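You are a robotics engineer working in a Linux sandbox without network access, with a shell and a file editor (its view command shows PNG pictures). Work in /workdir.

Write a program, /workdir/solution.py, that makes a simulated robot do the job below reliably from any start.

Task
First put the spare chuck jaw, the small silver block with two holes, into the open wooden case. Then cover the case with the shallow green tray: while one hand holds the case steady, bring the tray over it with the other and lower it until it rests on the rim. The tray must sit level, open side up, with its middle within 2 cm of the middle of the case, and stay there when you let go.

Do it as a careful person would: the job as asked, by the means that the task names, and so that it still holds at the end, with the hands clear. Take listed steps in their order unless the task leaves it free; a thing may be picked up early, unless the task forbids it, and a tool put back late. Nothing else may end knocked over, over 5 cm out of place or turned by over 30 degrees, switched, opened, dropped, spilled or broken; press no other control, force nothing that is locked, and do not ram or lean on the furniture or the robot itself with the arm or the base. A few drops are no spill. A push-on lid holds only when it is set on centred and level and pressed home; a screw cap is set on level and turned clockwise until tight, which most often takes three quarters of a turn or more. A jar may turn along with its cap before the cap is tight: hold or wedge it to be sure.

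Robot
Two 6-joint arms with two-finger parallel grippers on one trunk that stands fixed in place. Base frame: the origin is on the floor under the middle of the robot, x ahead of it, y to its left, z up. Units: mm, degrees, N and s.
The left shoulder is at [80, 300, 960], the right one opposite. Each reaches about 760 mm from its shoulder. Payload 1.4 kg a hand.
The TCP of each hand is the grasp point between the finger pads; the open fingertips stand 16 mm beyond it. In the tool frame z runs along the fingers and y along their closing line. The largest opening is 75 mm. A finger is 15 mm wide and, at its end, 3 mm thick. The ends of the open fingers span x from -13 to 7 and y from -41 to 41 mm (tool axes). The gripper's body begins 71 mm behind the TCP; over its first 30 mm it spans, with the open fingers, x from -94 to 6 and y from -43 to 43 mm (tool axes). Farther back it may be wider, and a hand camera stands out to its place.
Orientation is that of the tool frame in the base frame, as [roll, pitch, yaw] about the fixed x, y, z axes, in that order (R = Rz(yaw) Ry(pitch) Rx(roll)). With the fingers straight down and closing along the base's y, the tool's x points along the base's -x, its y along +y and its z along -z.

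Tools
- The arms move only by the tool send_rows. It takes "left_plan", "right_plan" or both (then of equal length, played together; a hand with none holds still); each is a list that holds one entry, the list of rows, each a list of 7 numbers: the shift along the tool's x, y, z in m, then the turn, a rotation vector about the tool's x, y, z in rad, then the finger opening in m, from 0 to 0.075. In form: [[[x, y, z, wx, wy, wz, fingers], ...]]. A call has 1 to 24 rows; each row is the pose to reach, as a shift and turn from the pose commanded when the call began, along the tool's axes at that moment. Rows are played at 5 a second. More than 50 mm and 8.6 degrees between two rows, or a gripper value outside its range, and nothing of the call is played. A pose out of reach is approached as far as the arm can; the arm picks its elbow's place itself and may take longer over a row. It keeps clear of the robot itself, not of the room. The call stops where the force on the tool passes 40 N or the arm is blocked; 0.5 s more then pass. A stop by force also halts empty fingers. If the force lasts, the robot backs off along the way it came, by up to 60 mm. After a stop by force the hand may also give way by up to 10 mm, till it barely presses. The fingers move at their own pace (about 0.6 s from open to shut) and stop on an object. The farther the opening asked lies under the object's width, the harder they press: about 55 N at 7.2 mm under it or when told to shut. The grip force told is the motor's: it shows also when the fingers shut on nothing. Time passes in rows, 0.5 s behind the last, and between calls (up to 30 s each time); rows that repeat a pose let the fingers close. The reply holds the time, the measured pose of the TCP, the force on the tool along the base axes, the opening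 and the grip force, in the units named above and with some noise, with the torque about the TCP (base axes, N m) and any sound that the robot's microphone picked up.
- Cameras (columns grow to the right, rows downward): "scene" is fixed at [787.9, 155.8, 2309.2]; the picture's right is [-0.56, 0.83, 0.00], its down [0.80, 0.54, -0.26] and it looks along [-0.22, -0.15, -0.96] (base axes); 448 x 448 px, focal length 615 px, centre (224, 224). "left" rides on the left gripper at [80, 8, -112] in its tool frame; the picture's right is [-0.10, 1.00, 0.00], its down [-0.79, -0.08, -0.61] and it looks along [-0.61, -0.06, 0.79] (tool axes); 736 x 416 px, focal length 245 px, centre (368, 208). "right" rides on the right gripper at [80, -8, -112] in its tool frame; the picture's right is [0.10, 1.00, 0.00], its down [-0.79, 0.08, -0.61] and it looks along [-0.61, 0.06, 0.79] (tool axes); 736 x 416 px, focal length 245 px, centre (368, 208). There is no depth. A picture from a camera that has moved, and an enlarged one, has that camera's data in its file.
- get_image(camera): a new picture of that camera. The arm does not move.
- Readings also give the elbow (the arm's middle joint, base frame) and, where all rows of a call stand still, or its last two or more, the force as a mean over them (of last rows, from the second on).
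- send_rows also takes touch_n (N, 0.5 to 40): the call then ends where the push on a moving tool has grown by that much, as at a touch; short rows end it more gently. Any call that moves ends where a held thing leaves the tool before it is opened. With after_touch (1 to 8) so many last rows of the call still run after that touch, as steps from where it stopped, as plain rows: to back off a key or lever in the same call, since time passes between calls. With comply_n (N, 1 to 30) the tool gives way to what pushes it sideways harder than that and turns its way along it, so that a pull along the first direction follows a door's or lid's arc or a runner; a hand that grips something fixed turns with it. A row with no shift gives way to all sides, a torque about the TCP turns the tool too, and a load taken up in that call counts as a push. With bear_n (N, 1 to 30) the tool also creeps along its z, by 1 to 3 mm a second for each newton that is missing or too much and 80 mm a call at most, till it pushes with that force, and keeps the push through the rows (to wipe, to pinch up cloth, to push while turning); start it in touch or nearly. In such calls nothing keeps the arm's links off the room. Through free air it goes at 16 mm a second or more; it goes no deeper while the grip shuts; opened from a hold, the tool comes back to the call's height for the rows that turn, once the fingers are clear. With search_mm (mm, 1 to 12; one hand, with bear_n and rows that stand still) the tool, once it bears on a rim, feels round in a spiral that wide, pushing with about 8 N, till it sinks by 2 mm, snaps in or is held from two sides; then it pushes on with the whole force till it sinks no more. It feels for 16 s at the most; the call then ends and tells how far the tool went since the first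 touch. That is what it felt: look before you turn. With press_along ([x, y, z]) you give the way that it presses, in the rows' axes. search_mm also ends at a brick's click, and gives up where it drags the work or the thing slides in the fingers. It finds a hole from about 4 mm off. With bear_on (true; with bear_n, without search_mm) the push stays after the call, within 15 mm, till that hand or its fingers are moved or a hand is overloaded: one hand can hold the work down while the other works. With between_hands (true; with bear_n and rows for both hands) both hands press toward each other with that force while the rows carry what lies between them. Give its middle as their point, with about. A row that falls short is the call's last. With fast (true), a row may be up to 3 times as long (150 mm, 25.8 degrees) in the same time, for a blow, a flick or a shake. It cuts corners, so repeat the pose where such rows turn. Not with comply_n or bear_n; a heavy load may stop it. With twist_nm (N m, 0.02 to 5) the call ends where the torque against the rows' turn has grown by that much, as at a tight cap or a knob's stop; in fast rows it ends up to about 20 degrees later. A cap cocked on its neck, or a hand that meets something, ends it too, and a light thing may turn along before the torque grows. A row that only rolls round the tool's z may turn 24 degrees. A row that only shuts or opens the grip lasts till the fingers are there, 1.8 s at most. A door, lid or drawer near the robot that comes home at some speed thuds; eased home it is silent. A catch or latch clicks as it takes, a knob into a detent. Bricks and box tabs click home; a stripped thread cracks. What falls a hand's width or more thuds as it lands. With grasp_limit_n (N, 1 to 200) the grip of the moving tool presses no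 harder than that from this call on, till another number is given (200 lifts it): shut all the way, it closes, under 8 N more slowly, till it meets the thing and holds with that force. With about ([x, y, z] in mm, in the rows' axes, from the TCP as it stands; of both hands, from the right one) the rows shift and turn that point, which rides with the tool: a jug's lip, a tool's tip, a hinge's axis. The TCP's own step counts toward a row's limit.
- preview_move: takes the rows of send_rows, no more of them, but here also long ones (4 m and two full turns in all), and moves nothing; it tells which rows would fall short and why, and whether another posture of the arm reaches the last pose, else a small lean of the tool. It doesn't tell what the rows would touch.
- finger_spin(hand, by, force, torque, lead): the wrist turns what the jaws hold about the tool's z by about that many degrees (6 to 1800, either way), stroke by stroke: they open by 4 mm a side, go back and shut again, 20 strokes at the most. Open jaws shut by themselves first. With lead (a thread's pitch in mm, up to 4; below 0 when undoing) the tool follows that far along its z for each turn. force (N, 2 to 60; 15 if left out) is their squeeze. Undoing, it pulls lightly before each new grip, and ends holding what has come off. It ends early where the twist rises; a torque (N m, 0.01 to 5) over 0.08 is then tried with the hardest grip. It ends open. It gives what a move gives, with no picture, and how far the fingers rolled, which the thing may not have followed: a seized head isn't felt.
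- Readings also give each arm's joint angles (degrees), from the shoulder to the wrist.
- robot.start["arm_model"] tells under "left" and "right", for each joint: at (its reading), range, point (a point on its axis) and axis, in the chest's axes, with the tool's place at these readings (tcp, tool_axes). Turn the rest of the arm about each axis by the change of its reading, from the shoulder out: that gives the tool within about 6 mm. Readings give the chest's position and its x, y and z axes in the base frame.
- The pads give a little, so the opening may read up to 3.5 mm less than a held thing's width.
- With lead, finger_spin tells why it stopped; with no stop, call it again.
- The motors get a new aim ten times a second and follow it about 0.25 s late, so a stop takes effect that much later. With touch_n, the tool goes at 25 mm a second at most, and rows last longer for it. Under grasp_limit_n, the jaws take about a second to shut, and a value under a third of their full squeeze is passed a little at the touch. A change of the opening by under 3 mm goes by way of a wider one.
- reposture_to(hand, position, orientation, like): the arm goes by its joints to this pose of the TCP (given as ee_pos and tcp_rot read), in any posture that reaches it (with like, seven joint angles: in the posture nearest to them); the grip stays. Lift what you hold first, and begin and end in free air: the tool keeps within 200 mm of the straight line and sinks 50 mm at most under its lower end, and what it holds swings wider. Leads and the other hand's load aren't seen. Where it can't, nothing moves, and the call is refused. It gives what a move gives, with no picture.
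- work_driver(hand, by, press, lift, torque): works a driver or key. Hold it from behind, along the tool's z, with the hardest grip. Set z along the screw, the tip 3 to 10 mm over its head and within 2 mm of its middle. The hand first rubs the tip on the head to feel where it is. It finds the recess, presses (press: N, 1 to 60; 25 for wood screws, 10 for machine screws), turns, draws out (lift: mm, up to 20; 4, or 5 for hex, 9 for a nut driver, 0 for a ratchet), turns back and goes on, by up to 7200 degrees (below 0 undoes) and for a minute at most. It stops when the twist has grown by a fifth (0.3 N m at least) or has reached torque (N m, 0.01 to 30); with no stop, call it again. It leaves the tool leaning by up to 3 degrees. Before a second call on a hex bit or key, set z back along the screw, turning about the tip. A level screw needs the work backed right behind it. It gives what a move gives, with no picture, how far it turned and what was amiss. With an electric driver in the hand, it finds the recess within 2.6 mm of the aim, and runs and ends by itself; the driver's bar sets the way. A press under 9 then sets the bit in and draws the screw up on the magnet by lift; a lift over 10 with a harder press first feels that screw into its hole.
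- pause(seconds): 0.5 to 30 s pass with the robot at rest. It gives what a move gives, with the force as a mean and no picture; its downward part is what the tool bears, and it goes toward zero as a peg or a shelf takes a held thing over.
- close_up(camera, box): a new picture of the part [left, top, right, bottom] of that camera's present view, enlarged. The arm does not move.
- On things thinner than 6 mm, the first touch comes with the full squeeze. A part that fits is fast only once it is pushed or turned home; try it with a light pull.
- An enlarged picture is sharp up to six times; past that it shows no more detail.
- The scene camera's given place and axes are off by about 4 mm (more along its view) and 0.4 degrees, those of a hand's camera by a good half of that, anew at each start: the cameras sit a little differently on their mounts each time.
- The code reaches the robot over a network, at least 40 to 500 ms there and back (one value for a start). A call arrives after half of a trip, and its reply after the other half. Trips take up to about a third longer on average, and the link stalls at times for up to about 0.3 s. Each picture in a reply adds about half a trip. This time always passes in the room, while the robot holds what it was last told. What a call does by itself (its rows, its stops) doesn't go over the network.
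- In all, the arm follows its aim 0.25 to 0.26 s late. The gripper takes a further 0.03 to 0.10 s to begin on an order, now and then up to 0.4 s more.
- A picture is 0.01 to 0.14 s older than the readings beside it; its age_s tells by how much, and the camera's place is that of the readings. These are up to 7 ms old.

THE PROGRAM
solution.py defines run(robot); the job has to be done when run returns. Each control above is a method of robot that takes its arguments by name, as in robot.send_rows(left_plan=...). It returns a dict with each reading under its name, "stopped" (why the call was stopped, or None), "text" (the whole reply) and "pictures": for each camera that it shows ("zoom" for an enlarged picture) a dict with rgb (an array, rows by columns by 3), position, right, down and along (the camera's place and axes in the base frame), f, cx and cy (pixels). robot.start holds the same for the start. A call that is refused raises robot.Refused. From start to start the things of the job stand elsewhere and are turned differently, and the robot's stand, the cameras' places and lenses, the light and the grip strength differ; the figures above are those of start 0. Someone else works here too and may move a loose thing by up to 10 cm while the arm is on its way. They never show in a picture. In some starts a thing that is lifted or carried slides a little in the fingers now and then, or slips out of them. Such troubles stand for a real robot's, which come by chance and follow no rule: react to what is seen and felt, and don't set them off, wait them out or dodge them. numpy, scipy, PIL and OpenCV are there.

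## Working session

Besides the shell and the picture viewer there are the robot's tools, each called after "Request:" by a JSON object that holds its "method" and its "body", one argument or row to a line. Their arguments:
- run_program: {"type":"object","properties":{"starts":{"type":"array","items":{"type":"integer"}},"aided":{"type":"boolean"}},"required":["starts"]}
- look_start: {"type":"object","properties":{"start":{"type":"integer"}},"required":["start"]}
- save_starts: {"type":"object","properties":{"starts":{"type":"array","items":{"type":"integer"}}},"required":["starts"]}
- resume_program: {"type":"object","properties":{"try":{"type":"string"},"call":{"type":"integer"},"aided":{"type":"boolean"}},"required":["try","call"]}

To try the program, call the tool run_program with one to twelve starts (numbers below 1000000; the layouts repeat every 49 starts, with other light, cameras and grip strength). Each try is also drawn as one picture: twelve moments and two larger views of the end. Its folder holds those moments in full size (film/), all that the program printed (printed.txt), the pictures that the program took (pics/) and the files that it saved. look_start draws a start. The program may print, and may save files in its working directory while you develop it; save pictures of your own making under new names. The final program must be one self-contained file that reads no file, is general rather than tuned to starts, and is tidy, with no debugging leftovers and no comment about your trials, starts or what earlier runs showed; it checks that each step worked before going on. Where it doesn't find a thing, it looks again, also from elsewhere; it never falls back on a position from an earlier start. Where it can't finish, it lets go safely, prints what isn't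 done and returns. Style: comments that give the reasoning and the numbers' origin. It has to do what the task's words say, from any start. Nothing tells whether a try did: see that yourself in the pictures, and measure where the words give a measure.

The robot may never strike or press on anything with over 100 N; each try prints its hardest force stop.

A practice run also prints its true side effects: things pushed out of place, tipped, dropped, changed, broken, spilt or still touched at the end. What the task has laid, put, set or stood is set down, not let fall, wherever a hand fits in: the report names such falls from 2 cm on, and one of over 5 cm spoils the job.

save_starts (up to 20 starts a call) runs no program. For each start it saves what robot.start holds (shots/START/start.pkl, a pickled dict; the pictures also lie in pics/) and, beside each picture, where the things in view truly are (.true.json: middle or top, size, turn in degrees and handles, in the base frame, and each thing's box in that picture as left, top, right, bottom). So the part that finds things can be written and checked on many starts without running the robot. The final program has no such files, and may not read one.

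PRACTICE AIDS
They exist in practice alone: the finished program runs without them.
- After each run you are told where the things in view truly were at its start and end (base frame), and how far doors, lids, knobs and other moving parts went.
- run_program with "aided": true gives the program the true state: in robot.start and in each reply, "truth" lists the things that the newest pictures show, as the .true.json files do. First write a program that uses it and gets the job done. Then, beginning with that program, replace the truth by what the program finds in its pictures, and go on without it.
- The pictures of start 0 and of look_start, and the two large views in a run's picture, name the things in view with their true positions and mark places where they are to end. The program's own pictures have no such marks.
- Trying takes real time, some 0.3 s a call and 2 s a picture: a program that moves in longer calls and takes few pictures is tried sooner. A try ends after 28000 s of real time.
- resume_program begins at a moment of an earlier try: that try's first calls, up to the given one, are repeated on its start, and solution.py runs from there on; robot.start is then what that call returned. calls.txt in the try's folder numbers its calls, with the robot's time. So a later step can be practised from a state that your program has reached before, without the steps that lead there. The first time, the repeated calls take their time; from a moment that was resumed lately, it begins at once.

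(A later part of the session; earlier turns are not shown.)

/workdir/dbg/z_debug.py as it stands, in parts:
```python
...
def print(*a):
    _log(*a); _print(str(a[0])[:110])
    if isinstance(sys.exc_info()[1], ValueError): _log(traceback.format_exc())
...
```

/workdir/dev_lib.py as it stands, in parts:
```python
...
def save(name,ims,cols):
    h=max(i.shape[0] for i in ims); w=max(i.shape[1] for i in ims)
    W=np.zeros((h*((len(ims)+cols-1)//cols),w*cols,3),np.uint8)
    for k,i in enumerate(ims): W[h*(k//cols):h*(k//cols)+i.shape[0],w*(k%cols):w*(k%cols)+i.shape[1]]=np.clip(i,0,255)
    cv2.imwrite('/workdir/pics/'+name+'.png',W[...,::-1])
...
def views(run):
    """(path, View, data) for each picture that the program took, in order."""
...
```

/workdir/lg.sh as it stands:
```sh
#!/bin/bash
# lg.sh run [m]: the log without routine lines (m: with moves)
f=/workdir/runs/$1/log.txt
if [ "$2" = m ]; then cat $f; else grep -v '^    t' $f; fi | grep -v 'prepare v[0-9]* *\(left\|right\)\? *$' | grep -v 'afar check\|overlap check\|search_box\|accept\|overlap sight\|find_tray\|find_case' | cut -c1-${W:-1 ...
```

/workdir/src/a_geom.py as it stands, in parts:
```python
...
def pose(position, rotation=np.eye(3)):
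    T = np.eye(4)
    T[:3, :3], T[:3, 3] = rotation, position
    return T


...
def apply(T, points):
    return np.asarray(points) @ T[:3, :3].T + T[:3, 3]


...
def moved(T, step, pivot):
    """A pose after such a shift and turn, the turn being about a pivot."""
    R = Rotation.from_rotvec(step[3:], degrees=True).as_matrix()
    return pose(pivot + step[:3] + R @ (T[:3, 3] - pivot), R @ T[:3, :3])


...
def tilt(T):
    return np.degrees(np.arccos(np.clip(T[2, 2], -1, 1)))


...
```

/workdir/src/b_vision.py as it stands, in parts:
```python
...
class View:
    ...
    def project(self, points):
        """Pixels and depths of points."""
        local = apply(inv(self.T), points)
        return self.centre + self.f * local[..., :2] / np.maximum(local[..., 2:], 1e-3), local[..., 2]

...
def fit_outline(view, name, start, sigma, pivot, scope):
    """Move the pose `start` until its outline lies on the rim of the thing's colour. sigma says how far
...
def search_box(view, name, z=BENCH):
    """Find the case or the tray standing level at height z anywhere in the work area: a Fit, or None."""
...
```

```bash
cd /workdir && ./lg.sh 015_start24 | awk '/plan_cover/{f=1} f{print; n++} n>75{exit}'; ./lg.sh 015_start24 | grep -B6 -A12 'not see the jaw'
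```

```text
  plan_cover 1.23 lean 28 at [  0.  -82.5] goal [ 398. -110.  898.] 150 hold True
  cross left slack 44
  fit_outline case share 0.98 seen 664 diff [-2.  -1.4  2.9 -0.1  0.6 -1.3] tilt 0.6
  learn left [-1.1 -0.1 -3.1  0.1 -0.4  1.1]
  cross left slack 18
  fit_outline tray share 1.00 seen 616 diff [-3.  -1.3 -6.3  0.4  1.  -0.8] tilt 1.1
  learn left [-2.6  3.3  2.4  0.3 -0.4  1.4]
  plan_cover 1.23 lean 28 at [  0.  -82.5] goal [ 398. -110.  898.] 150 hold True
  cross right slack 20
  fit_outline case share 0.84 seen 628 diff [-1.3 -0.4 -3.5  0.1  0.5  0.2] tilt 0.5
  learn right [ 0.3  5.5  7.6 -0.1 -2.6 -0.5]
  cross left slack 15
  fit_outline tray share 1.00 seen 524 diff [-0.8  0.2  0.  -0.   0.1 -0.6] tilt 0.1
  learn left [-2.1  4.  -0.3  0.4 -0.1  1.5]
  prepare v28 left truth [347.0, 237.0, 822.0] yaw -88.0 tilt 0 | est [349. 240. 856.] yaw 90 tilt 1.0
  fit_outline tray share 0.85 seen 240 diff [  2.8  -0.3 -18.5  -0.1 -10.1   0.6] tilt 9.1
  cross left slack 29
  prepare v29 left truth [392.0, -54.0, 922.0] yaw -37.0 tilt 1 | est [400. -61. 947.] yaw 150 tilt 5.7
  fit_outline tray share 0.70 seen 172 diff [ -6.6  10.1 -10.8   2.9  -5.5  -8.5] tilt 9.9
Setback: the tray has slid in the fingers.
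  prepare v30  truth [402.0, -83.0, 922.0] yaw -29.0 tilt 1 | est [392. -73. 938.] yaw 142 tilt 7.8
  prepare v31  truth [402.0, -83.0, 922.0] yaw -29.0 tilt 1 | est [392. -73. 938.] yaw 142 tilt 7.8
Setback: what the left hand carried has slipped out.
  cross left slack 22
  cross right slack 21
Setback: the tray was not found.
Setback: the tray was not found.
Setback: the tray was not found.
Setback: the tray was not found.
Setback: the tray was not found.
Setback: the tray was not found.
Setback: the tray was not found.
Setback: the tray was not found.
  survey case [ 408. -132.  800.] 1 | tray [420.  37. 861.] 164 tilt 34.8 in True
  plan_tray_move 1.10 lean -0 at [  0.  -82.5] goal [350. 240. 800.] 90 hold False
  cross left slack 13
  fit_outline tray share 0.91 seen 552 diff [ 2.3  4.1 -0.6  1.6 -6.4 -2.2] tilt 32.2
  cross left slack 11
  fit_outline tray share 0.94 seen 468 diff [ 0.8 -0.  -5.   0.9 -0.6  0.1] tilt 31.3
  prepare v64 left truth [422.0, 56.0, 897.0] yaw -19.0 tilt 28 | est [422.  56. 892.] yaw 161 tilt 29.6
  fit_outline tray share 1.00 seen 220 diff [-1.3 -0.   3.2 -0.6  2.1 -1.1] tilt 30.6
  cross left slack 14
  prepare v65  truth [351.0, 237.0, 950.0] yaw -90.0 tilt 3 | est [351. 239. 951.] yaw 89 tilt 0.3
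  set_down -4.5
  cross left slack 22
  survey case [ 408. -132.  800.] 1 | tray [344. 240. 800.] 90 in True
  plan_cover 1.04 lean 28 at [  0.  -82.5] goal [ 408. -132.  898.] 150 hold True
  cross left slack 34
  fit_outline case share 0.97 seen 664 diff [-1.   2.2  2.4 -0.2  0.5 -0.3] tilt 0.5
  learn left [-0.8 -2.3 -3.9 -0.2 -0.6  1.3]
  cross left slack 18
  fit_outline tray share 1.00 seen 596 diff [-1.1  0.4 -0.7 -0.1  0.4 -0.2] tilt 0.4
  learn left [-2.5  3.   2.8  0.3 -0.5  1.6]
  plan_cover 1.04 lean 28 at [  0.  -82.5] goal [ 408. -132.  898.] 150 hold True
  cross right slack 20
  fit_outline case share 0.92 seen 736 diff [ 0.4  1.2 -0.3  0.1 -0.1 -0.1] tilt 0.1
  learn right [ 0.3  4.8  7.8 -0.2 -2.5 -0.4]
  cross left slack 15
  fit_outline tray share 1.00 seen 528 diff [-0.1 -0.3  0.2 -0.1  0.  -0.1] tilt 0.1
  learn left [-2.1  3.6 -0.6  0.5 -0.   1.6]
  prepare v78 left truth [342.0, 239.0, 854.0] yaw -90.0 tilt 0 | est [343. 240. 855.] yaw 90 tilt 0.8
  fit_outline tray share 1.00 seen 280 diff [ 0.1 -0.6 -0.5 -0.5 -0.4 -0.1] tilt 0.5
  cross left slack 14
  prepare v79 left truth [413.0, -112.0, 949.0] yaw -29.0 tilt 2 | est [ 413. -109.  955.] yaw 150 tilt 1.9
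  fit_outline tray share 1.00 seen 280 diff [-0.8  1.3 -4.4  0.8 -0.6 -0. ] tilt 2.4
  prepare v80  truth [413.0, -112.0, 949.0] yaw -29.0 tilt 2 | est [ 412. -108.  951.] yaw 150 tilt 2.4
  fit_from_afar tray_error tray share 0.97 seen 688 diff [-1.3 -5.7  0.7]
  set_down 2.0
  prepare v81 left truth [412.0, -127.0, 922.0] yaw -29.0 tilt 1 | est [ 411. -123.  923.] yaw 150 tilt 0.6
  fit_outline tray share 1.00 seen 276 diff [-0.8  0.2 -0.3  0.   1.1  0.2] tilt 0.9
  prepare v82  truth [412.0, -127.0, 922.0] yaw -29.0 tilt 1 | est [ 411. -123.  923.] yaw 150 tilt 0.9
  fit_from_afar tray_error tray share 0.97 seen 672 diff [-0.9 -5.   0.2]
  cross left slack 22
  cross right slack 21
  survey case [ 407. -133.  800.] 2 | tray [ 410. -128.  898.] 151 in True
Done: the jaw is in the case and the tray rests on the rim, 6 mm from the middle.
  cross right slack 23
  fit_outline case share 0.94 seen 684 diff [-14.3  -5.9  -2.1   0.4   3.4   0.1] tilt 3.5
  learn right [ 3.6  6.1  1.  -0.2 -2.7  0.2]
  plan_jaw 1.05 right lean 20 skew [0. 0.] x 0 op 58.0 spot None cpu 2.5
  cross right slack 26
  fit_jaw 0.24 diff [ 5.  27.2 -3.5  5.5]
Setback: the right hand does not see the jaw where it was.
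  cross right slack 21
  search_jaw [78. 32. 40.] True 0.86 [ 433. -260.  800.] 50; 0.24 [591. 228. 800.] 95; 0.21 [581.  83. 800.] 175 cpu 1.7
  search_jaw [78. 32. 40.] True 0.92 [ 431. -258.  800.] 50
  survey case [ 398. -110.  800.] 7 | tray [350. 240. 800.] 90 | jaw [ 431. -258.  800.] 50 in False cpu 2.6
  plan_jaw 0.79 right lean 28 skew [ 9. -0.] x -22 op 66.0 spot None cpu 3.7
  cross right slack 25
  fit_jaw 0.68 diff [ 4.5  1.3 -0.4  1. ]
  learn right [ 1.2  1.7  0.1 -1.3 -1.9  0.5]
  plan_jaw_place 1.10 [ 398. -110.  810.] 7
  cross right slack 42
  prepare v15  truth [400.0, -110.0, 956.0] yaw 6.0 tilt 2 | est [ 400. -109.  956.] yaw 6 tilt 1.3
  prepare v16 right truth [400.0, -110.0, 956.0] yaw 6.0 tilt 2 | est [ 400. -109.  956.] yaw 6 tilt 1.3
```

View /workdir/runs/015_start24/film.png

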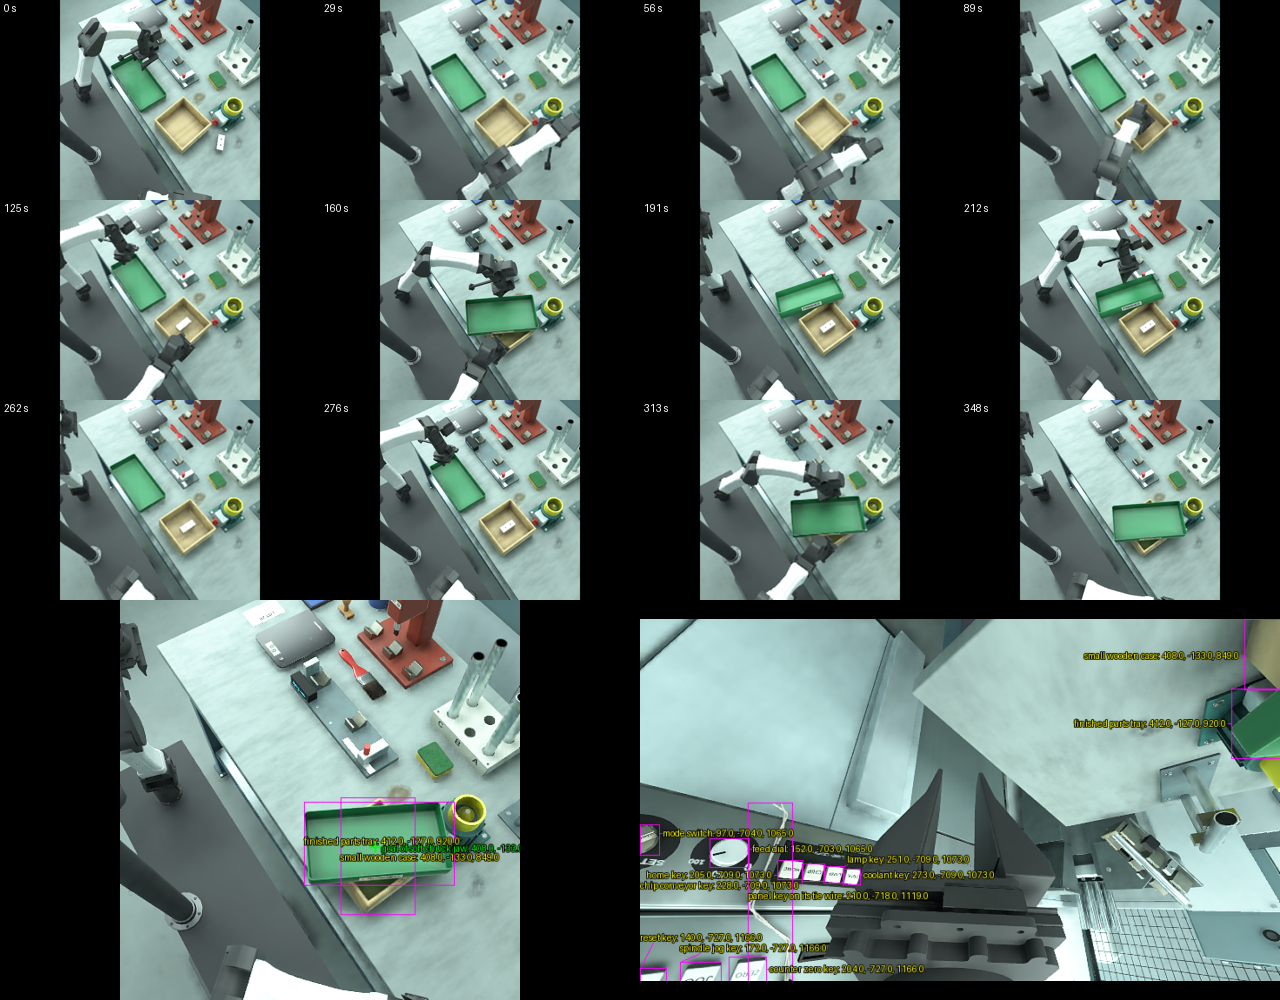

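```bash
cd /workdir && cat > dev_x2.py <<'E'
from dev_lib import *
import sys
for run in sorted(glob.glob('runs/01[45]_*')):
    for k,(p,v,d) in enumerate(views(run)):
        T,w,L=d['hands']['left']
        if d['own']=='left' and L is not None and L[0][0]>300:
            C=T@L[1]; tr=[t for t in d['truth'] or [] if 'parts tray' in t['name']]
            out=f"{run[5:]} v{k+1} "
            if tr: out+=f"dz {tr[0]['centre'][2]-apply(C,22.5*UP)[2]:5.0f} "
            for slide in (0,12,24):
                f=fit_outline(v,'tray',C@pose([0,0,-slide]),[6]*6,T[:3,3],56)
                g=gap(inv(f.T)@T,inv(C)@T)
                out+=f"| {f.share:.2f} {f.seen:3.0f} {g[0]:4.1f} {g[1]:4.1f} "
            f=fit_outline(v,'tray',C,[15,15,15,5,5,5],T[:3,3],80); g=gap(inv(f.T)@T,inv(C)@T)
            out+=f"|| {f.share:.2f} {f.seen:3.0f} {g[0]:4.1f} {g[1]:4.1f} "
            print(out)
E
python3 dev_x2.py
```

```text
014_start23 v32 dz    -1 | 1.00 220  0.9  1.5 | 1.00 228 10.9  3.8 | 1.00 236 21.7  7.4 || 1.00 220  1.1  1.5 
014_start23 v33 dz   -10 | 1.00 164  0.6  1.0 | 0.98 172 11.0  3.0 | 0.87 184 21.8  6.6 || 1.00 164  1.2  0.9 
014_start23 v35 dz    -8 | 0.97 148  1.0  2.0 | 0.95 168 10.5  4.9 | 0.85 176 21.1  8.3 || 1.00 152  2.0  1.9 
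014_start31 v18 dz    -0 | 1.00 220  2.9  0.5 | 1.00 220 10.9  4.4 | 1.00 228 20.7  8.3 || 1.00 220  3.0  0.3 
014_start31 v32 dz   -19 | 0.96 356  4.6  7.2 | 0.98 348 15.2  3.8 | 1.00 368 21.0  2.6 || 0.99 352 16.0  3.6 
014_start31 v33 dz    -6 | 1.00 312  3.9  2.8 | 1.00 308 10.6  5.1 | 0.97 304 18.4  7.7 || 1.00 308  7.0  3.6 
014_start31 v35 dz   -11 | 0.93 276  3.2  1.2 | 1.00 300 13.4  2.9 | 1.00 316 19.9  5.0 || 1.00 296 11.6  2.2 
015_start15 v22 dz    -1 | 1.00 280  1.0  0.5 | 1.00 288  8.8  3.3 | 0.92 280 20.3  7.3 || 1.00 288  3.0  0.8 
015_start15 v23 dz    -8 | 1.00 264  2.7  1.5 | 1.00 276  9.2  0.9 | 0.93 268 20.9  4.7 || 1.00 264  4.7  0.9 
015_start15 v25 dz    -4 | 1.00 272  1.2  1.1 | 1.00 280  7.8  2.8 | 0.91 268 20.4  7.1 || 1.00 272  1.6  1.1 
015_start16 v22 dz    -2 | 1.00 228  1.0  1.8 | 1.00 232 11.1  3.5 | 1.00 240 21.9  7.0 || 1.00 228  1.5  1.8 
015_start16 v23 dz   -14 | 1.00 152  1.7  4.6 | 1.00 188 12.3  1.0 | 1.00 200 23.2  2.6 || 1.00 148  7.7  2.5 
015_start16 v25 dz    -6 | 1.00 112  0.4  1.7 | 1.00 144 10.8  4.2 | 1.00 152 21.7  7.4 || 1.00 108  0.6  1.7 
015_start17 v22 dz    -2 | 1.00 224  0.7  1.5 | 1.00 232 11.0  3.2 | 1.00 240 21.7  6.7 || 1.00 224  1.4  1.2 
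015_start17 v23 dz     2 | 1.00 224  1.6  0.5 | 1.00 232 11.1  3.3 | 1.00 240 21.9  7.1 || 1.00 224  1.7  0.5 
015_start17 v25 dz     1 | 1.00 200  0.3  0.6 | 1.00 212 10.8  3.8 | 1.00 220 21.6  7.4 || 1.00 200  0.4  0.6 
015_start18 v28 dz    -1 | 1.00 228  0.3  1.0 | 1.00 236 10.8  3.7 | 0.97 240 21.6  7.4 || 1.00 228  0.4  1.0 
015_start18 v29 dz     1 | 1.00 220  0.5  0.9 | 1.00 236 11.0  3.4 | 1.00 244 21.7  7.0 || 1.00 220  0.9  0.9 
015_start18 v31 dz     2 | 1.00 200  0.2  0.3 | 1.00 208 10.8  3.6 | 1.00 216 21.5  7.3 || 1.00 200  0.2  0.3 
015_start19 v28 dz    -2 | 1.00 216  0.1  0.5 | 1.00 220 10.9  3.4 | 1.00 228 21.6  7.1 || 1.00 216  0.4  0.5 
015_start19 v29 dz    -0 | 1.00 128  0.2  0.4 | 1.00 144 10.9  3.4 | 1.00 144 21.7  7.0 || 1.00 128  0.4  0.3 
015_start19 v31 dz     2 | 1.00 120  0.3  0.7 | 1.00 124 10.6  4.1 | 1.00 132 21.3  7.8 || 1.00 116  1.0  0.5 
015_start20 v24 dz   -30 | 0.81 236  3.5  8.2 | 0.86 244 15.2  4.5 | 0.97 344 27.5  1.6 || 0.98 344 24.5  1.9 
015_start20 v37 dz    -3 | 0.96 272  4.4  1.2 | 0.89 268  9.7  3.1 | 0.80 264 21.5  6.7 || 0.96 276  6.2  1.1 
015_start20 v38 dz    -4 | 1.00 212  0.9  1.2 | 0.95 212  7.9  2.7 | 0.78 188 20.4  7.1 || 1.00 208  1.8  1.1 
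015_start20 v40 dz    -2 | 1.00 160  0.9  0.8 | 0.98 168  8.5  3.3 | 0.83 156 20.3  7.3 || 1.00 140  0.8  0.6 
015_start22 v22 dz    -3 | 1.00 280  2.1  0.4 | 1.00 292  8.5  2.1 | 0.86 260 21.3  6.7 || 1.00 288  4.5  0.3 
015_start22 v23 dz    -1 | 1.00 264  2.1  0.6 | 0.94 260  9.4  3.2 | 0.89 256 21.1  7.2 || 1.00 264  3.7  1.2 
015_start22 v25 dz    -1 | 0.98 256  0.9  1.2 | 0.97 260  9.2  3.4 | 0.90 260 20.8  7.4 || 0.98 256  1.6  1.1 
015_start24 v28 dz   -34 | 0.85 240  5.2 10.1 | 0.93 256 17.2  5.8 | 1.00 272 27.7  2.1 || 1.00 272 26.3  2.6 
015_start24 v29 dz   -25 | 0.70 172  3.0 10.5 | 0.83 248 16.8  8.6 | 1.00 304 28.6  8.9 || 1.00 312 28.2  8.8 
015_start24 v64 dz     5 | 1.00 220  1.5  2.4 | 1.00 232 10.4  5.5 | 1.00 240 20.9  9.2 || 1.00 220  2.7  2.1 
015_start24 v78 dz    -1 | 1.00 280  0.5  0.6 | 1.00 284  8.3  2.5 | 0.86 260 21.4  6.9 || 1.00 280  1.7  0.5 
015_start24 v79 dz    -6 | 1.00 280  3.4  1.0 | 1.00 280  9.2  1.2 | 0.93 280 20.7  5.1 || 1.00 284  5.0  0.4 
015_start24 v81 dz    -1 | 1.00 276  1.3  1.1 | 1.00 288  7.7  2.9 | 0.92 276 20.2  7.1 || 1.00 280  2.3  1.2 
015_start25 v32 dz    -3 | 1.00 232  3.3  1.1 | 0.97 232 11.4  3.9 | 0.97 252 22.4  7.7 || 1.00 232  4.1  1.7 
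015_start25 v33 dz    -9 | 0.98 220  2.2  0.8 | 0.97 228 11.3  3.0 | 0.86 244 22.7  6.9 || 0.96 216  3.0  1.0 
015_start25 v35 dz    -7 | 1.00 208  0.3  0.4 | 0.98 216 10.8  3.9 | 0.92 232 22.5  7.8 || 1.00 208  0.6  0.3 
015_start34 v43 dz    -1 | 0.93 264  0.7  0.5 | 0.89 260  8.6  3.6 | 0.83 252 20.5  7.7 || 0.96 268  4.8  0.4 
015_start34 v44 dz    -1 | 0.93 248  1.1  1.0 | 0.90 248  9.3  2.7 | 0.81 236 20.7  6.7 || 0.99 272  6.1  1.8 
015_start34 v46 dz    -0 | 0.94 244  0.5  0.8 | 0.89 236  9.1  3.5 | 0.83 232 20.4  7.5 || 1.00 264  5.4  1.3 
015_start36 v24 dz    -3 | 1.00 252  1.3  1.2 | 0.92 260  8.9  3.9 | 0.82 244 20.6  7.9 || 1.00 252  1.5  1.2 
015_start36 v25 dz   -32 | 0.92 220  1.3  1.3 | 0.89 232  9.9  4.0 | 0.87 236 20.8  7.7 || 0.93 228  1.9  1.1 
015_start36 v53 dz   -26 | 0.84 232  5.6  5.8 | 0.99 272 17.4  1.6 | 0.98 332 23.7  2.1 || 1.00 272 22.5  2.1 
015_start36 v54 dz   -55 | 0.81 236  2.7  5.4 | 0.86 248 14.7  1.8 | 0.96 284 27.0  3.1 || 0.90 264 19.4  1.5 
015_start36 v92 dz    -2 | 0.99 264  1.2  1.5 | 1.00 264  8.5  4.1 | 0.80 256 20.3  7.6 || 0.99 272  2.6  1.1 
015_start36 v93 dz    -4 | 0.94 252  1.9  1.4 | 0.95 248  9.0  2.0 | 0.81 252 20.6  5.9 || 0.94 248  3.4  1.0 
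015_start36 v95 dz    -2 | 1.00 256  0.2  1.4 | 1.00 252  8.7  3.7 | 0.80 244 20.2  7.8 || 1.00 260  0.9  1.4 
015_start58 v23 dz    -1 | 1.00 232  2.9  1.7 | 1.00 236 11.4  3.9 | 1.00 248 22.1  7.5 || 1.00 228  3.0  1.8 
015_start58 v24 dz    -5 | 1.00 212  2.7  1.3 | 1.00 216 11.4  2.2 | 1.00 224 21.9  5.8 || 1.00 216  3.5  0.7 
015_start58 v26 dz    -3 | 1.00 196  0.1  1.6 | 1.00 204 10.8  4.0 | 1.00 212 21.5  7.5 || 1.00 196  0.2  1.6 
```

```bash
cd /workdir && cat > dev_x2.py <<'E'
from dev_lib import *
import sys
for run in sorted(glob.glob('runs/01[45]_*')):
    for k,(p,v,d) in enumerate(views(run)):
        T,w,L=d['hands']['left']
        if d['own']=='left' and L is not None and L[0][0]>300:
            C=T@L[1]; tr=[t for t in d['truth'] or [] if 'parts tray' in t['name']]
            out=f"{run[5:]} v{k+1} "
            dz=tr[0]['centre'][2]-apply(C,22.5*UP)[2]
            out+=f"dz {dz:4.0f} tilt {tr[0]['tilt']:2.0f} "; big=abs(dz)>7
            for sg in ([6]*6,[6,6,15,3,3,3],[8,8,20,2.5,2.5,2.5]):
                f=fit_outline(v,'tray',C,sg,T[:3,3],80)
                g=gap(inv(f.T)@T,inv(C)@T); big|=g[0]>5
                out+=f"| {f.share:.2f} {f.seen:3.0f} {g[0]:4.1f} {g[1]:4.1f} dz{(apply(f.T,22.5*UP)-apply(C,22.5*UP))[2]:4.0f} t{tilt(f.T):4.1f} "
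            if big: print(out)
E
python3 dev_x2.py
```

```text
014_start23 v33 dz  -10 tilt  5 | 1.00 164  0.6  1.0 dz  -1 t 4.1 | 1.00 164  1.7  0.8 dz  -2 t 3.6 | 1.00 164  2.0  0.8 dz  -2 t 3.5 
014_start23 v35 dz   -8 tilt  0 | 0.97 148  1.0  2.0 dz   1 t 1.8 | 1.00 152  2.1  1.8 dz   2 t 1.3 | 1.00 152  2.6  1.7 dz   2 t 1.1 
014_start31 v32 dz  -19 tilt  1 | 0.96 356  4.6  7.2 dz -12 t 4.9 | 0.99 356 17.6  3.2 dz -19 t 0.3 | 0.99 364 19.1  2.9 dz -20 t 0.2 
014_start31 v35 dz  -11 tilt  3 | 0.93 276  3.2  1.2 dz  -4 t 1.4 | 0.93 276  7.1  1.1 dz  -6 t 0.4 | 0.95 280  7.2  1.1 dz  -6 t 0.4 
015_start15 v23 dz   -8 tilt  2 | 1.00 264  2.7  1.5 dz  -5 t 2.8 | 1.00 268  5.2  0.7 dz  -6 t 2.3 | 1.00 268  5.8  0.6 dz  -6 t 2.2 
015_start16 v23 dz  -14 tilt  4 | 1.00 152  1.7  4.6 dz  -8 t 7.6 | 1.00 188 11.2  1.4 dz -13 t 4.5 | 1.00 188 13.4  0.7 dz -14 t 3.7 
015_start20 v24 dz  -30 tilt  0 | 0.81 236  3.5  8.2 dz -15 t10.4 | 0.98 348 26.3  1.6 dz -27 t 2.6 | 0.96 340 28.3  1.6 dz -27 t 1.9 
015_start20 v37 dz   -3 tilt  5 | 1.00 276  5.2  1.5 dz  -0 t 4.5 | 1.00 276  5.0  1.3 dz   0 t 4.8 | 1.00 276  5.2  1.3 dz  -0 t 4.6 
015_start24 v28 dz  -34 tilt  0 | 0.85 240  5.2 10.1 dz -19 t 9.1 | 1.00 272 28.2  1.9 dz -31 t 0.7 | 1.00 276 29.9  1.4 dz -31 t 0.1 
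015_start24 v29 dz  -25 tilt  1 | 0.70 172  3.0 10.5 dz -11 t 9.9 | 0.74 236 29.9  7.8 dz -25 t 1.5 | 0.98 232 31.8  7.2 dz -27 t 1.8 
015_start24 v79 dz   -6 tilt  2 | 1.00 280  3.3  1.0 dz  -4 t 2.5 | 1.00 280  5.4  0.3 dz  -6 t 1.8 | 1.00 284  5.5  0.2 dz  -6 t 1.8 
015_start25 v33 dz   -9 tilt  6 | 0.98 220  2.2  0.8 dz  -1 t 4.3 | 0.95 216  1.6  0.5 dz  -1 t 3.9 | 0.96 216  2.4  0.4 dz  -2 t 3.8 
015_start25 v35 dz   -7 tilt  3 | 1.00 208  0.3  0.4 dz   1 t 0.8 | 1.00 208  0.9  0.3 dz   1 t 0.9 | 1.00 208  1.0  0.3 dz   1 t 0.9 
015_start36 v25 dz  -32 tilt  4 | 0.92 220  1.3  1.3 dz   1 t 4.8 | 0.93 220  1.5  1.2 dz   1 t 4.9 | 0.98 216  2.4  1.0 dz   2 t 5.2 
015_start36 v53 dz  -26 tilt  0 | 0.84 232  5.6  5.8 dz -11 t 7.6 | 1.00 272 21.7  1.8 dz -20 t 1.2 | 0.96 324 20.6  1.5 dz -20 t 1.7 
015_start36 v54 dz  -55 tilt  1 | 0.81 236  2.7  5.4 dz -11 t12.2 | 0.93 264 19.4  1.3 dz -19 t 7.3 | 0.97 280 20.7  1.4 dz -20 t 6.9 
```

```bash
cd /workdir && grep -v '^    t' runs/015_start24/log.txt | awk '/slipped out/{f=1} f{print; n++} n>24{exit}' | cut -c1-170; echo ...; grep -v '^    t' runs/015_start24/log.txt | grep -B12 'tilt 34.8' | cut -c1-170
cat > dev_x3.py <<'E'
from dev_lib import *
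V=views('runs/015_start24'); ims=[]
for k in (32,33,34):
    p,v,d=V[k-1]; print(p,[ (t['centre'],t['yaw'],t['tilt']) for t in d['truth'] if 'parts tray' in t['name']])
    ims.append(v.rgb)
save('x1',ims,3)
E
python3 dev_x3.py
```

```text
Setback: what the left hand carried has slipped out.
  cross left slack 22
  cross right slack 21
  prepare v32 
  prepare v33 
  fit_from_afar find_case case share 1.00 seen 804 diff [-0.1  0.6  0. ]
  overlap accept case 0.93
  fit_from_afar search_box tray share 0.40 seen 356 diff [ 4.   5.1 -2.2]
  fit_from_afar search_box tray share 0.45 seen 396 diff [ 9.3 -9.5  0.6]
  fit_from_afar search_box tray share 0.43 seen 376 diff [ 1.9 -9.2  2. ]
  prepare v34 
  fit_from_afar find_tray tray share 0.34 seen 296 diff [-6.6 -8.9 -8.8]
Setback: the tray was not found.
  prepare v35 
  prepare v36 
  fit_from_afar find_case case share 1.00 seen 804 diff [-0.  0.  0.]
  overlap accept case 0.93
  fit_from_afar search_box tray share 0.48 seen 424 diff [ 2.8  9.4 -4.5]
  fit_from_afar search_box tray share 0.45 seen 396 diff [ 9.3 -9.8  0.5]
  fit_from_afar search_box tray share 0.43 seen 372 diff [ 3.6 -7.1  2. ]
  prepare v37 
  fit_from_afar find_tray tray share 0.34 seen 300 diff [-6.5 -8.7 -8.9]
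Setback: the tray was not found.
  prepare v38 
  prepare v39 
...
  fit_from_afar search_box tray share 0.45 seen 392 diff [ 9.3 -9.4  0.6]
  fit_from_afar search_box tray share 0.42 seen 364 diff [ 2.1 -9.   1.9]
  prepare v55 
  fit_from_afar find_tray tray share 0.34 seen 296 diff [-6.7 -9.1 -8.9]
Setback: the tray was not found.
  prepare v56 
  prepare v57 
  fit_from_afar find_case case share 1.00 seen 804 diff [-0. -0.  0.]
  overlap accept case 0.93
  fit_from_afar search_box tray share 0.33 seen 288 diff [-2.6 -8.4  3.7]
  prepare v58 
  fit_from_afar find_tray tray share 0.62 seen 544 diff [ 13.4   5.3 -13.1]
  survey case [ 408. -132.  800.] 1 | tray [420.  37. 861.] 164 tilt 34.8 in True
runs/015_start24/pics/131_scene.png [([423.0, 52.0, 882.0], -18.0, 27)]
runs/015_start24/pics/132_zoom.png [([423.0, 52.0, 882.0], -18.0, 27)]
runs/015_start24/pics/133_zoom.png [([423.0, 52.0, 882.0], -18.0, 27)]
```

View /workdir/pics/x1.png

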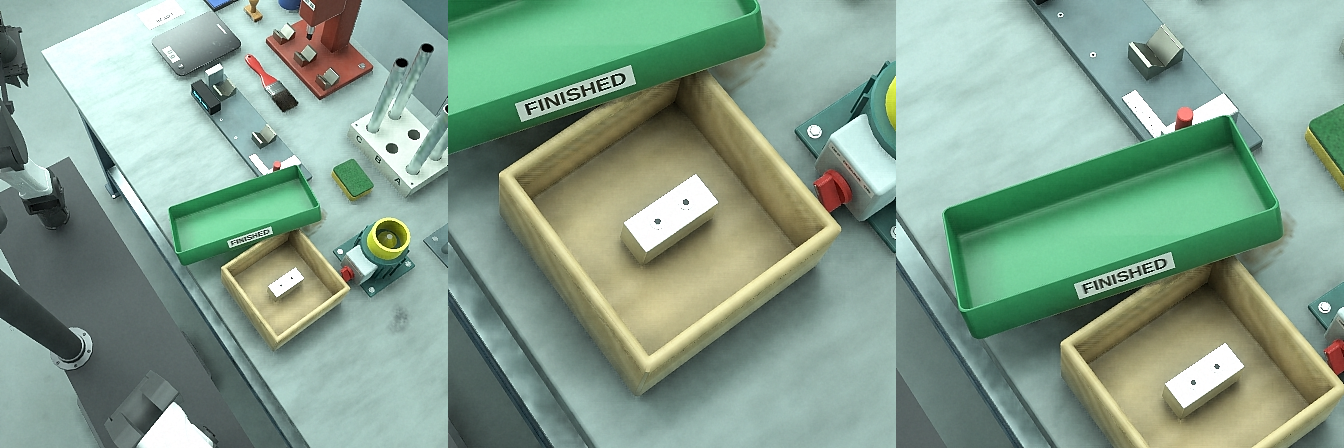

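```bash
cd /workdir && cat > dev_x3.py <<'E'
from dev_lib import *
import time
def fit_loose(view,start):
    middle=apply(start,TRAY[2]/2*UP)
    tips=[(0,0,0),(25,0,0),(-25,0,0),(0,15,0),(0,-15,0)]
    fits=[fit_outline(view,'tray',moved(start,np.r_[0,0,0,start[:3,:3]@tip],middle),[40,40,40,12,12,12],middle,56) for tip in tips]
    return max(fits,key=lambda f:f.seen),fits
for run in sorted(glob.glob('runs/01[45]_*')):
    V=views(run); last=None
    for k,(p,v,d) in enumerate(V):
        if 'scene' in p: last=v
        if 'zoom' in p and all(h[2] is None for h in d['hands'].values()) and 'jaw' not in d['at']:
            tr=[t for t in d['truth'] or [] if 'parts tray' in t['name']]
            if not tr: continue
            t=tr[0]; px=v.project(np.array(t['centre']))[0]
            if abs(px-224).max()>70 or v.f>3.3*last.f: continue
            s=search_box(last,'tray',(BENCH+RIM)/2)
            if s is None: print(run,k+1,'none'); continue
            t0=time.time(); f,fs=fit_loose(v,s.T)
            print(run[5:],k+1,t['centre'],t['tilt'],'err',apply(f.T,22.5*UP)-t['centre'],f'tilt {tilt(f.T):.1f} share {f.share:.2f}',[int(x.seen) for x in fs],f'{time.time()-t0:.1f}')
E
python3 dev_x3.py
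```

```text
014_start23 2 [407.0, 494.0, 822.0] 0 err [  2.2  -6.3 -14.6] tilt 0.3 share 1.00 [928, 784, 784, 928, 928] 0.3
014_start23 12 [407.0, 494.0, 822.0] 0 err [  2.1  -6.3 -14.6] tilt 0.3 share 1.00 [928, 784, 784, 928, 928] 0.3
014_start23 22 [401.0, 425.0, 822.0] 0 err [  1.9  -6.5 -14.4] tilt 0.3 share 1.00 [928, 764, 780, 928, 928] 0.3
014_start23 39 [405.0, 75.0, 920.0] 0 err [ 1.1 -2.  -1.7] tilt 0.2 share 1.00 [872, 872, 868, 868, 872] 0.3
014_start31 2 [582.0, 254.0, 822.0] 0 err [-6.1 -4.5 -6.3] tilt 1.3 share 1.00 [928, 928, 928, 928, 928] 0.3
014_start31 12 [582.0, 254.0, 822.0] 0 err [-6.1 -4.5 -6.3] tilt 1.2 share 1.00 [928, 928, 928, 928, 928] 0.3
014_start31 22 [500.0, 254.0, 822.0] 0 err [-6.5 -3.8 -3. ] tilt 0.7 share 1.00 [928, 848, 928, 928, 928] 0.3
014_start31 38 [557.0, -91.0, 920.0] 0 err [-9.2 -3.7 -6.8] tilt 1.0 share 1.00 [928, 928, 928, 928, 928] 0.3
014_start31 39 [557.0, -91.0, 920.0] 0 err [-9.2 -3.5 -6.2] tilt 0.9 share 1.00 [928, 928, 928, 928, 928] 0.3
015_start15 2 [436.0, 282.0, 822.0] 0 err [-6.4  7.3  1.4] tilt 0.2 share 1.00 [868, 868, 868, 868, 868] 0.3
015_start15 12 [436.0, 282.0, 822.0] 0 err [-6.2  7.3  1. ] tilt 0.2 share 1.00 [868, 868, 868, 868, 868] 0.3
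015_start15 28 [455.0, -38.0, 920.0] 0 err [-5.2  8.1 -0.3] tilt 1.5 share 0.98 [760, 764, 756, 760, 760] 0.3
015_start15 29 [455.0, -38.0, 920.0] 0 err [-4.3  8.8 -2.5] tilt 0.8 share 1.00 [880, 880, 880, 880, 880] 0.3
015_start16 2 [337.0, 483.0, 822.0] 0 err [-14.4  -6.8 -10.8] tilt 0.3 share 1.00 [928, 928, 928, 928, 928] 0.3
015_start16 12 [337.0, 483.0, 822.0] 0 err [-14.4  -6.8 -10.8] tilt 0.2 share 1.00 [928, 928, 928, 928, 928] 0.3
015_start16 28 [377.0, 130.0, 920.0] 0 err [-11.4  -4.5  -0.1] tilt 3.2 share 0.99 [844, 808, 816, 840, 816] 0.3
015_start16 29 [377.0, 130.0, 920.0] 0 err [-12.1  -5.7  -4.6] tilt 3.8 share 1.00 [880, 928, 872, 880, 928] 0.3
015_start17 2 [399.0, 479.0, 822.0] 0 err [ 3.7  1.  -0.3] tilt 2.0 share 1.00 [928, 880, 928, 928, 928] 0.3
015_start17 12 [399.0, 479.0, 822.0] 0 err [ 3.7  1.  -0.2] tilt 2.0 share 1.00 [928, 880, 928, 928, 928] 0.3
015_start17 29 [442.0, 26.0, 920.0] 0 err [ 0.3  5.7 10.4] tilt 0.3 share 1.00 [872, 872, 872, 872, 872] 0.3
015_start18 2 [483.0, 533.0, 822.0] 0 err [ 0.8 -3.7 -5.7] tilt 0.5 share 1.00 [928, 856, 928, 928, 928] 0.3
015_start18 18 [483.0, 533.0, 822.0] 0 err [ 0.8 -3.7 -5.7] tilt 0.5 share 1.00 [928, 852, 928, 928, 928] 0.3
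015_start18 34 [461.0, 92.0, 920.0] 0 err [ 0.4 -1.3  0.5] tilt 2.2 share 0.97 [772, 800, 728, 768, 776] 0.3
015_start18 35 [461.0, 92.0, 920.0] 0 err [ 0.5 -1.2 -0.2] tilt 2.3 share 1.00 [880, 880, 784, 880, 880] 0.3
015_start19 2 [415.0, 429.0, 822.0] 0 err [-4.6  7.7  1.1] tilt 0.4 share 1.00 [872, 872, 872, 872, 872] 0.3
015_start19 18 [415.0, 429.0, 822.0] 0 err [-4.6  7.7  1.2] tilt 0.4 share 1.00 [872, 872, 872, 872, 872] 0.3
015_start19 34 [436.0, 106.0, 920.0] 0 err [-4.6  7.4 -3.8] tilt 0.5 share 1.00 [820, 824, 820, 820, 824] 0.2
015_start19 35 [436.0, 106.0, 920.0] 0 err [-4.5  7.6 -3.5] tilt 0.5 share 1.00 [928, 880, 928, 928, 928] 0.3
015_start20 2 [421.0, 494.0, 822.0] 0 err [ -0.6  -5.1 -11.6] tilt 1.5 share 0.96 [960, 960, 964, 960, 956] 0.3
015_start20 12 [421.0, 494.0, 822.0] 0 err [ -0.6  -5.1 -11.6] tilt 1.6 share 0.96 [960, 960, 964, 960, 964] 0.3
015_start20 27 [408.0, 489.0, 822.0] 0 err [ -0.3  -4.7 -12.1] tilt 1.2 share 1.00 [1000, 1000, 1000, 1000, 1000] 0.3
015_start20 44 [399.0, 102.0, 920.0] 0 err [-2.1 -4.  -9.4] tilt 0.5 share 1.00 [928, 808, 752, 928, 928] 0.3
015_start22 2 [446.0, 287.0, 822.0] 0 err [-2.8 -3.  -2.5] tilt 0.5 share 1.00 [996, 996, 996, 996, 996] 0.3
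015_start22 12 [446.0, 287.0, 822.0] 0 err [-2.8 -3.  -2.5] tilt 0.5 share 1.00 [996, 996, 992, 996, 996] 0.3
015_start22 28 [477.0, -72.0, 920.0] 0 err [-1.1 -0.4 -8.7] tilt 0.5 share 1.00 [704, 568, 536, 700, 704] 0.2
015_start22 29 [477.0, -72.0, 920.0] 0 err [-1.6 -0.4 -6.8] tilt 0.1 share 1.00 [928, 928, 928, 928, 928] 0.3
015_start24 2 [350.0, 239.0, 822.0] 0 err [-2.5 -4.6 10.7] tilt 0.5 share 0.99 [864, 864, 864, 864, 864] 0.3
015_start24 18 [350.0, 239.0, 822.0] 0 err [-2.5 -4.7 10.8] tilt 0.5 share 0.99 [864, 864, 864, 864, 864] 0.3
015_start24 34 [423.0, 52.0, 882.0] 27 err [-0.6 -0.3  1.1] tilt 26.2 share 0.97 [848, 852, 580, 848, 848] 0.3
015_start24 37 [423.0, 52.0, 882.0] 27 err [-0.6 -0.3  1.1] tilt 26.2 share 0.97 [852, 852, 580, 852, 852] 0.3
015_start24 40 [423.0, 52.0, 882.0] 27 err [-0.6 -0.3  1. ] tilt 26.2 share 0.97 [852, 852, 580, 852, 852] 0.3
015_start24 43 [423.0, 52.0, 882.0] 27 err [-0.6 -0.3  1. ] tilt 26.2 share 0.97 [852, 852, 584, 852, 852] 0.3
015_start24 46 [423.0, 52.0, 882.0] 27 err [-0.6 -0.3  1. ] tilt 26.2 share 0.97 [852, 852, 580, 852, 852] 0.3
015_start24 49 [423.0, 52.0, 882.0] 27 err [-0.6 -0.3  1.1] tilt 26.2 share 0.97 [852, 852, 580, 852, 852] 0.3
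015_start24 52 [423.0, 52.0, 882.0] 27 err [-0.6 -0.3  1.1] tilt 26.2 share 0.97 [848, 852, 580, 852, 848] 0.3
015_start24 55 [423.0, 52.0, 882.0] 27 err [-0.6 -0.3  1. ] tilt 26.2 share 0.97 [852, 852, 580, 852, 852] 0.3
015_start24 58 [423.0, 52.0, 882.0] 27 err [-0.6 -0.3  1. ] tilt 26.2 share 0.97 [852, 852, 580, 852, 852] 0.3
015_start24 68 [344.0, 240.0, 822.0] 0 err [-0.5 -2.3  4.9] tilt 0.4 share 0.99 [864, 864, 864, 864, 864] 0.3
015_start24 84 [412.0, -127.0, 920.0] 0 err [-4.2 -3.2  7.7] tilt 3.0 share 0.95 [776, 780, 708, 776, 776] 0.3
015_start24 85 [412.0, -127.0, 920.0] 0 err [-4.3 -3.3  8. ] tilt 3.7 share 0.99 [864, 868, 872, 864, 868] 0.3
015_start25 2 [404.0, 432.0, 822.0] 0 err [ 1.5 -3.  -7.9] tilt 2.7 share 1.00 [876, 856, 928, 928, 928] 0.3
015_start25 10 [404.0, 432.0, 822.0] 0 err [ 1.5 -2.9 -8. ] tilt 2.8 share 1.00 [876, 844, 928, 928, 928] 0.3
015_start25 22 [404.0, 432.0, 822.0] 0 err [ 1.5 -2.9 -8. ] tilt 2.8 share 1.00 [876, 844, 928, 928, 928] 0.3
015_start25 38 [460.0, 87.0, 920.0] 0 err [-1.5  1.   1.6] tilt 0.6 share 0.98 [884, 884, 760, 884, 872] 0.3
015_start25 39 [460.0, 87.0, 920.0] 0 err [-1.3  0.6  1.2] tilt 0.3 share 1.00 [1000, 1000, 1000, 1000, 1000] 0.3
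015_start34 2 [424.0, 484.0, 822.0] 0 err [-1.8 -5.4 -5.7] tilt 0.2 share 1.00 [928, 768, 784, 928, 928] 0.3
015_start34 21 [424.0, 484.0, 822.0] 0 err [-1.8 -5.4 -5.7] tilt 0.3 share 1.00 [928, 780, 784, 928, 928] 0.3
015_start34 33 [419.0, 478.0, 822.0] 0 err [-2.2 -5.4 -5.7] tilt 0.2 share 1.00 [928, 756, 780, 928, 928] 0.3
015_start34 50 [488.0, 107.0, 920.0] 0 err [-0.5 -1.2  5.1] tilt 0.8 share 1.00 [872, 872, 872, 872, 872] 0.3
015_start36 2 [537.0, 531.0, 822.0] 0 err [-0.5 -3.7 -7.8] tilt 1.9 share 1.00 [872, 868, 876, 872, 872] 0.3
015_start36 12 [537.0, 531.0, 822.0] 0 err [-0.5 -3.7 -7.8] tilt 2.0 share 1.00 [872, 868, 880, 872, 872] 0.3
015_start36 32 [509.0, 534.0, 822.0] 0 err [-0.2 -3.3 -8. ] tilt 0.6 share 1.00 [880, 880, 880, 880, 880] 0.3
015_start36 43 [535.0, 589.0, 822.0] 0 err [-1.  -4.1 -7. ] tilt 1.2 share 1.00 [880, 880, 880, 880, 880] 0.3
015_start36 82 [434.0, 496.0, 822.0] 0 err [-1.7 -3.4 -6.3] tilt 1.3 share 1.00 [880, 880, 828, 880, 880] 0.3
015_start36 98 [537.0, 156.0, 920.0] 0 err [-1.1 -2.1 -6.1] tilt 1.0 share 0.97 [872, 868, 876, 872, 872] 0.3
015_start36 99 [537.0, 156.0, 920.0] 0 err [-1.  -2.4 -6.2] tilt 0.5 share 1.00 [996, 996, 996, 996, 996] 0.4
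015_start58 2 [355.0, 490.0, 822.0] 0 err [-2.7  9.7 -3.9] tilt 1.5 share 1.00 [928, 928, 928, 928, 928] 0.3
015_start58 13 [355.0, 490.0, 822.0] 0 err [-2.7  9.7 -3.9] tilt 1.5 share 1.00 [928, 928, 928, 928, 928] 0.3
015_start58 30 [375.0, 106.0, 920.0] 0 err [-3.4 10.8  4.1] tilt 3.1 share 1.00 [880, 828, 880, 880, 848] 0.3
```

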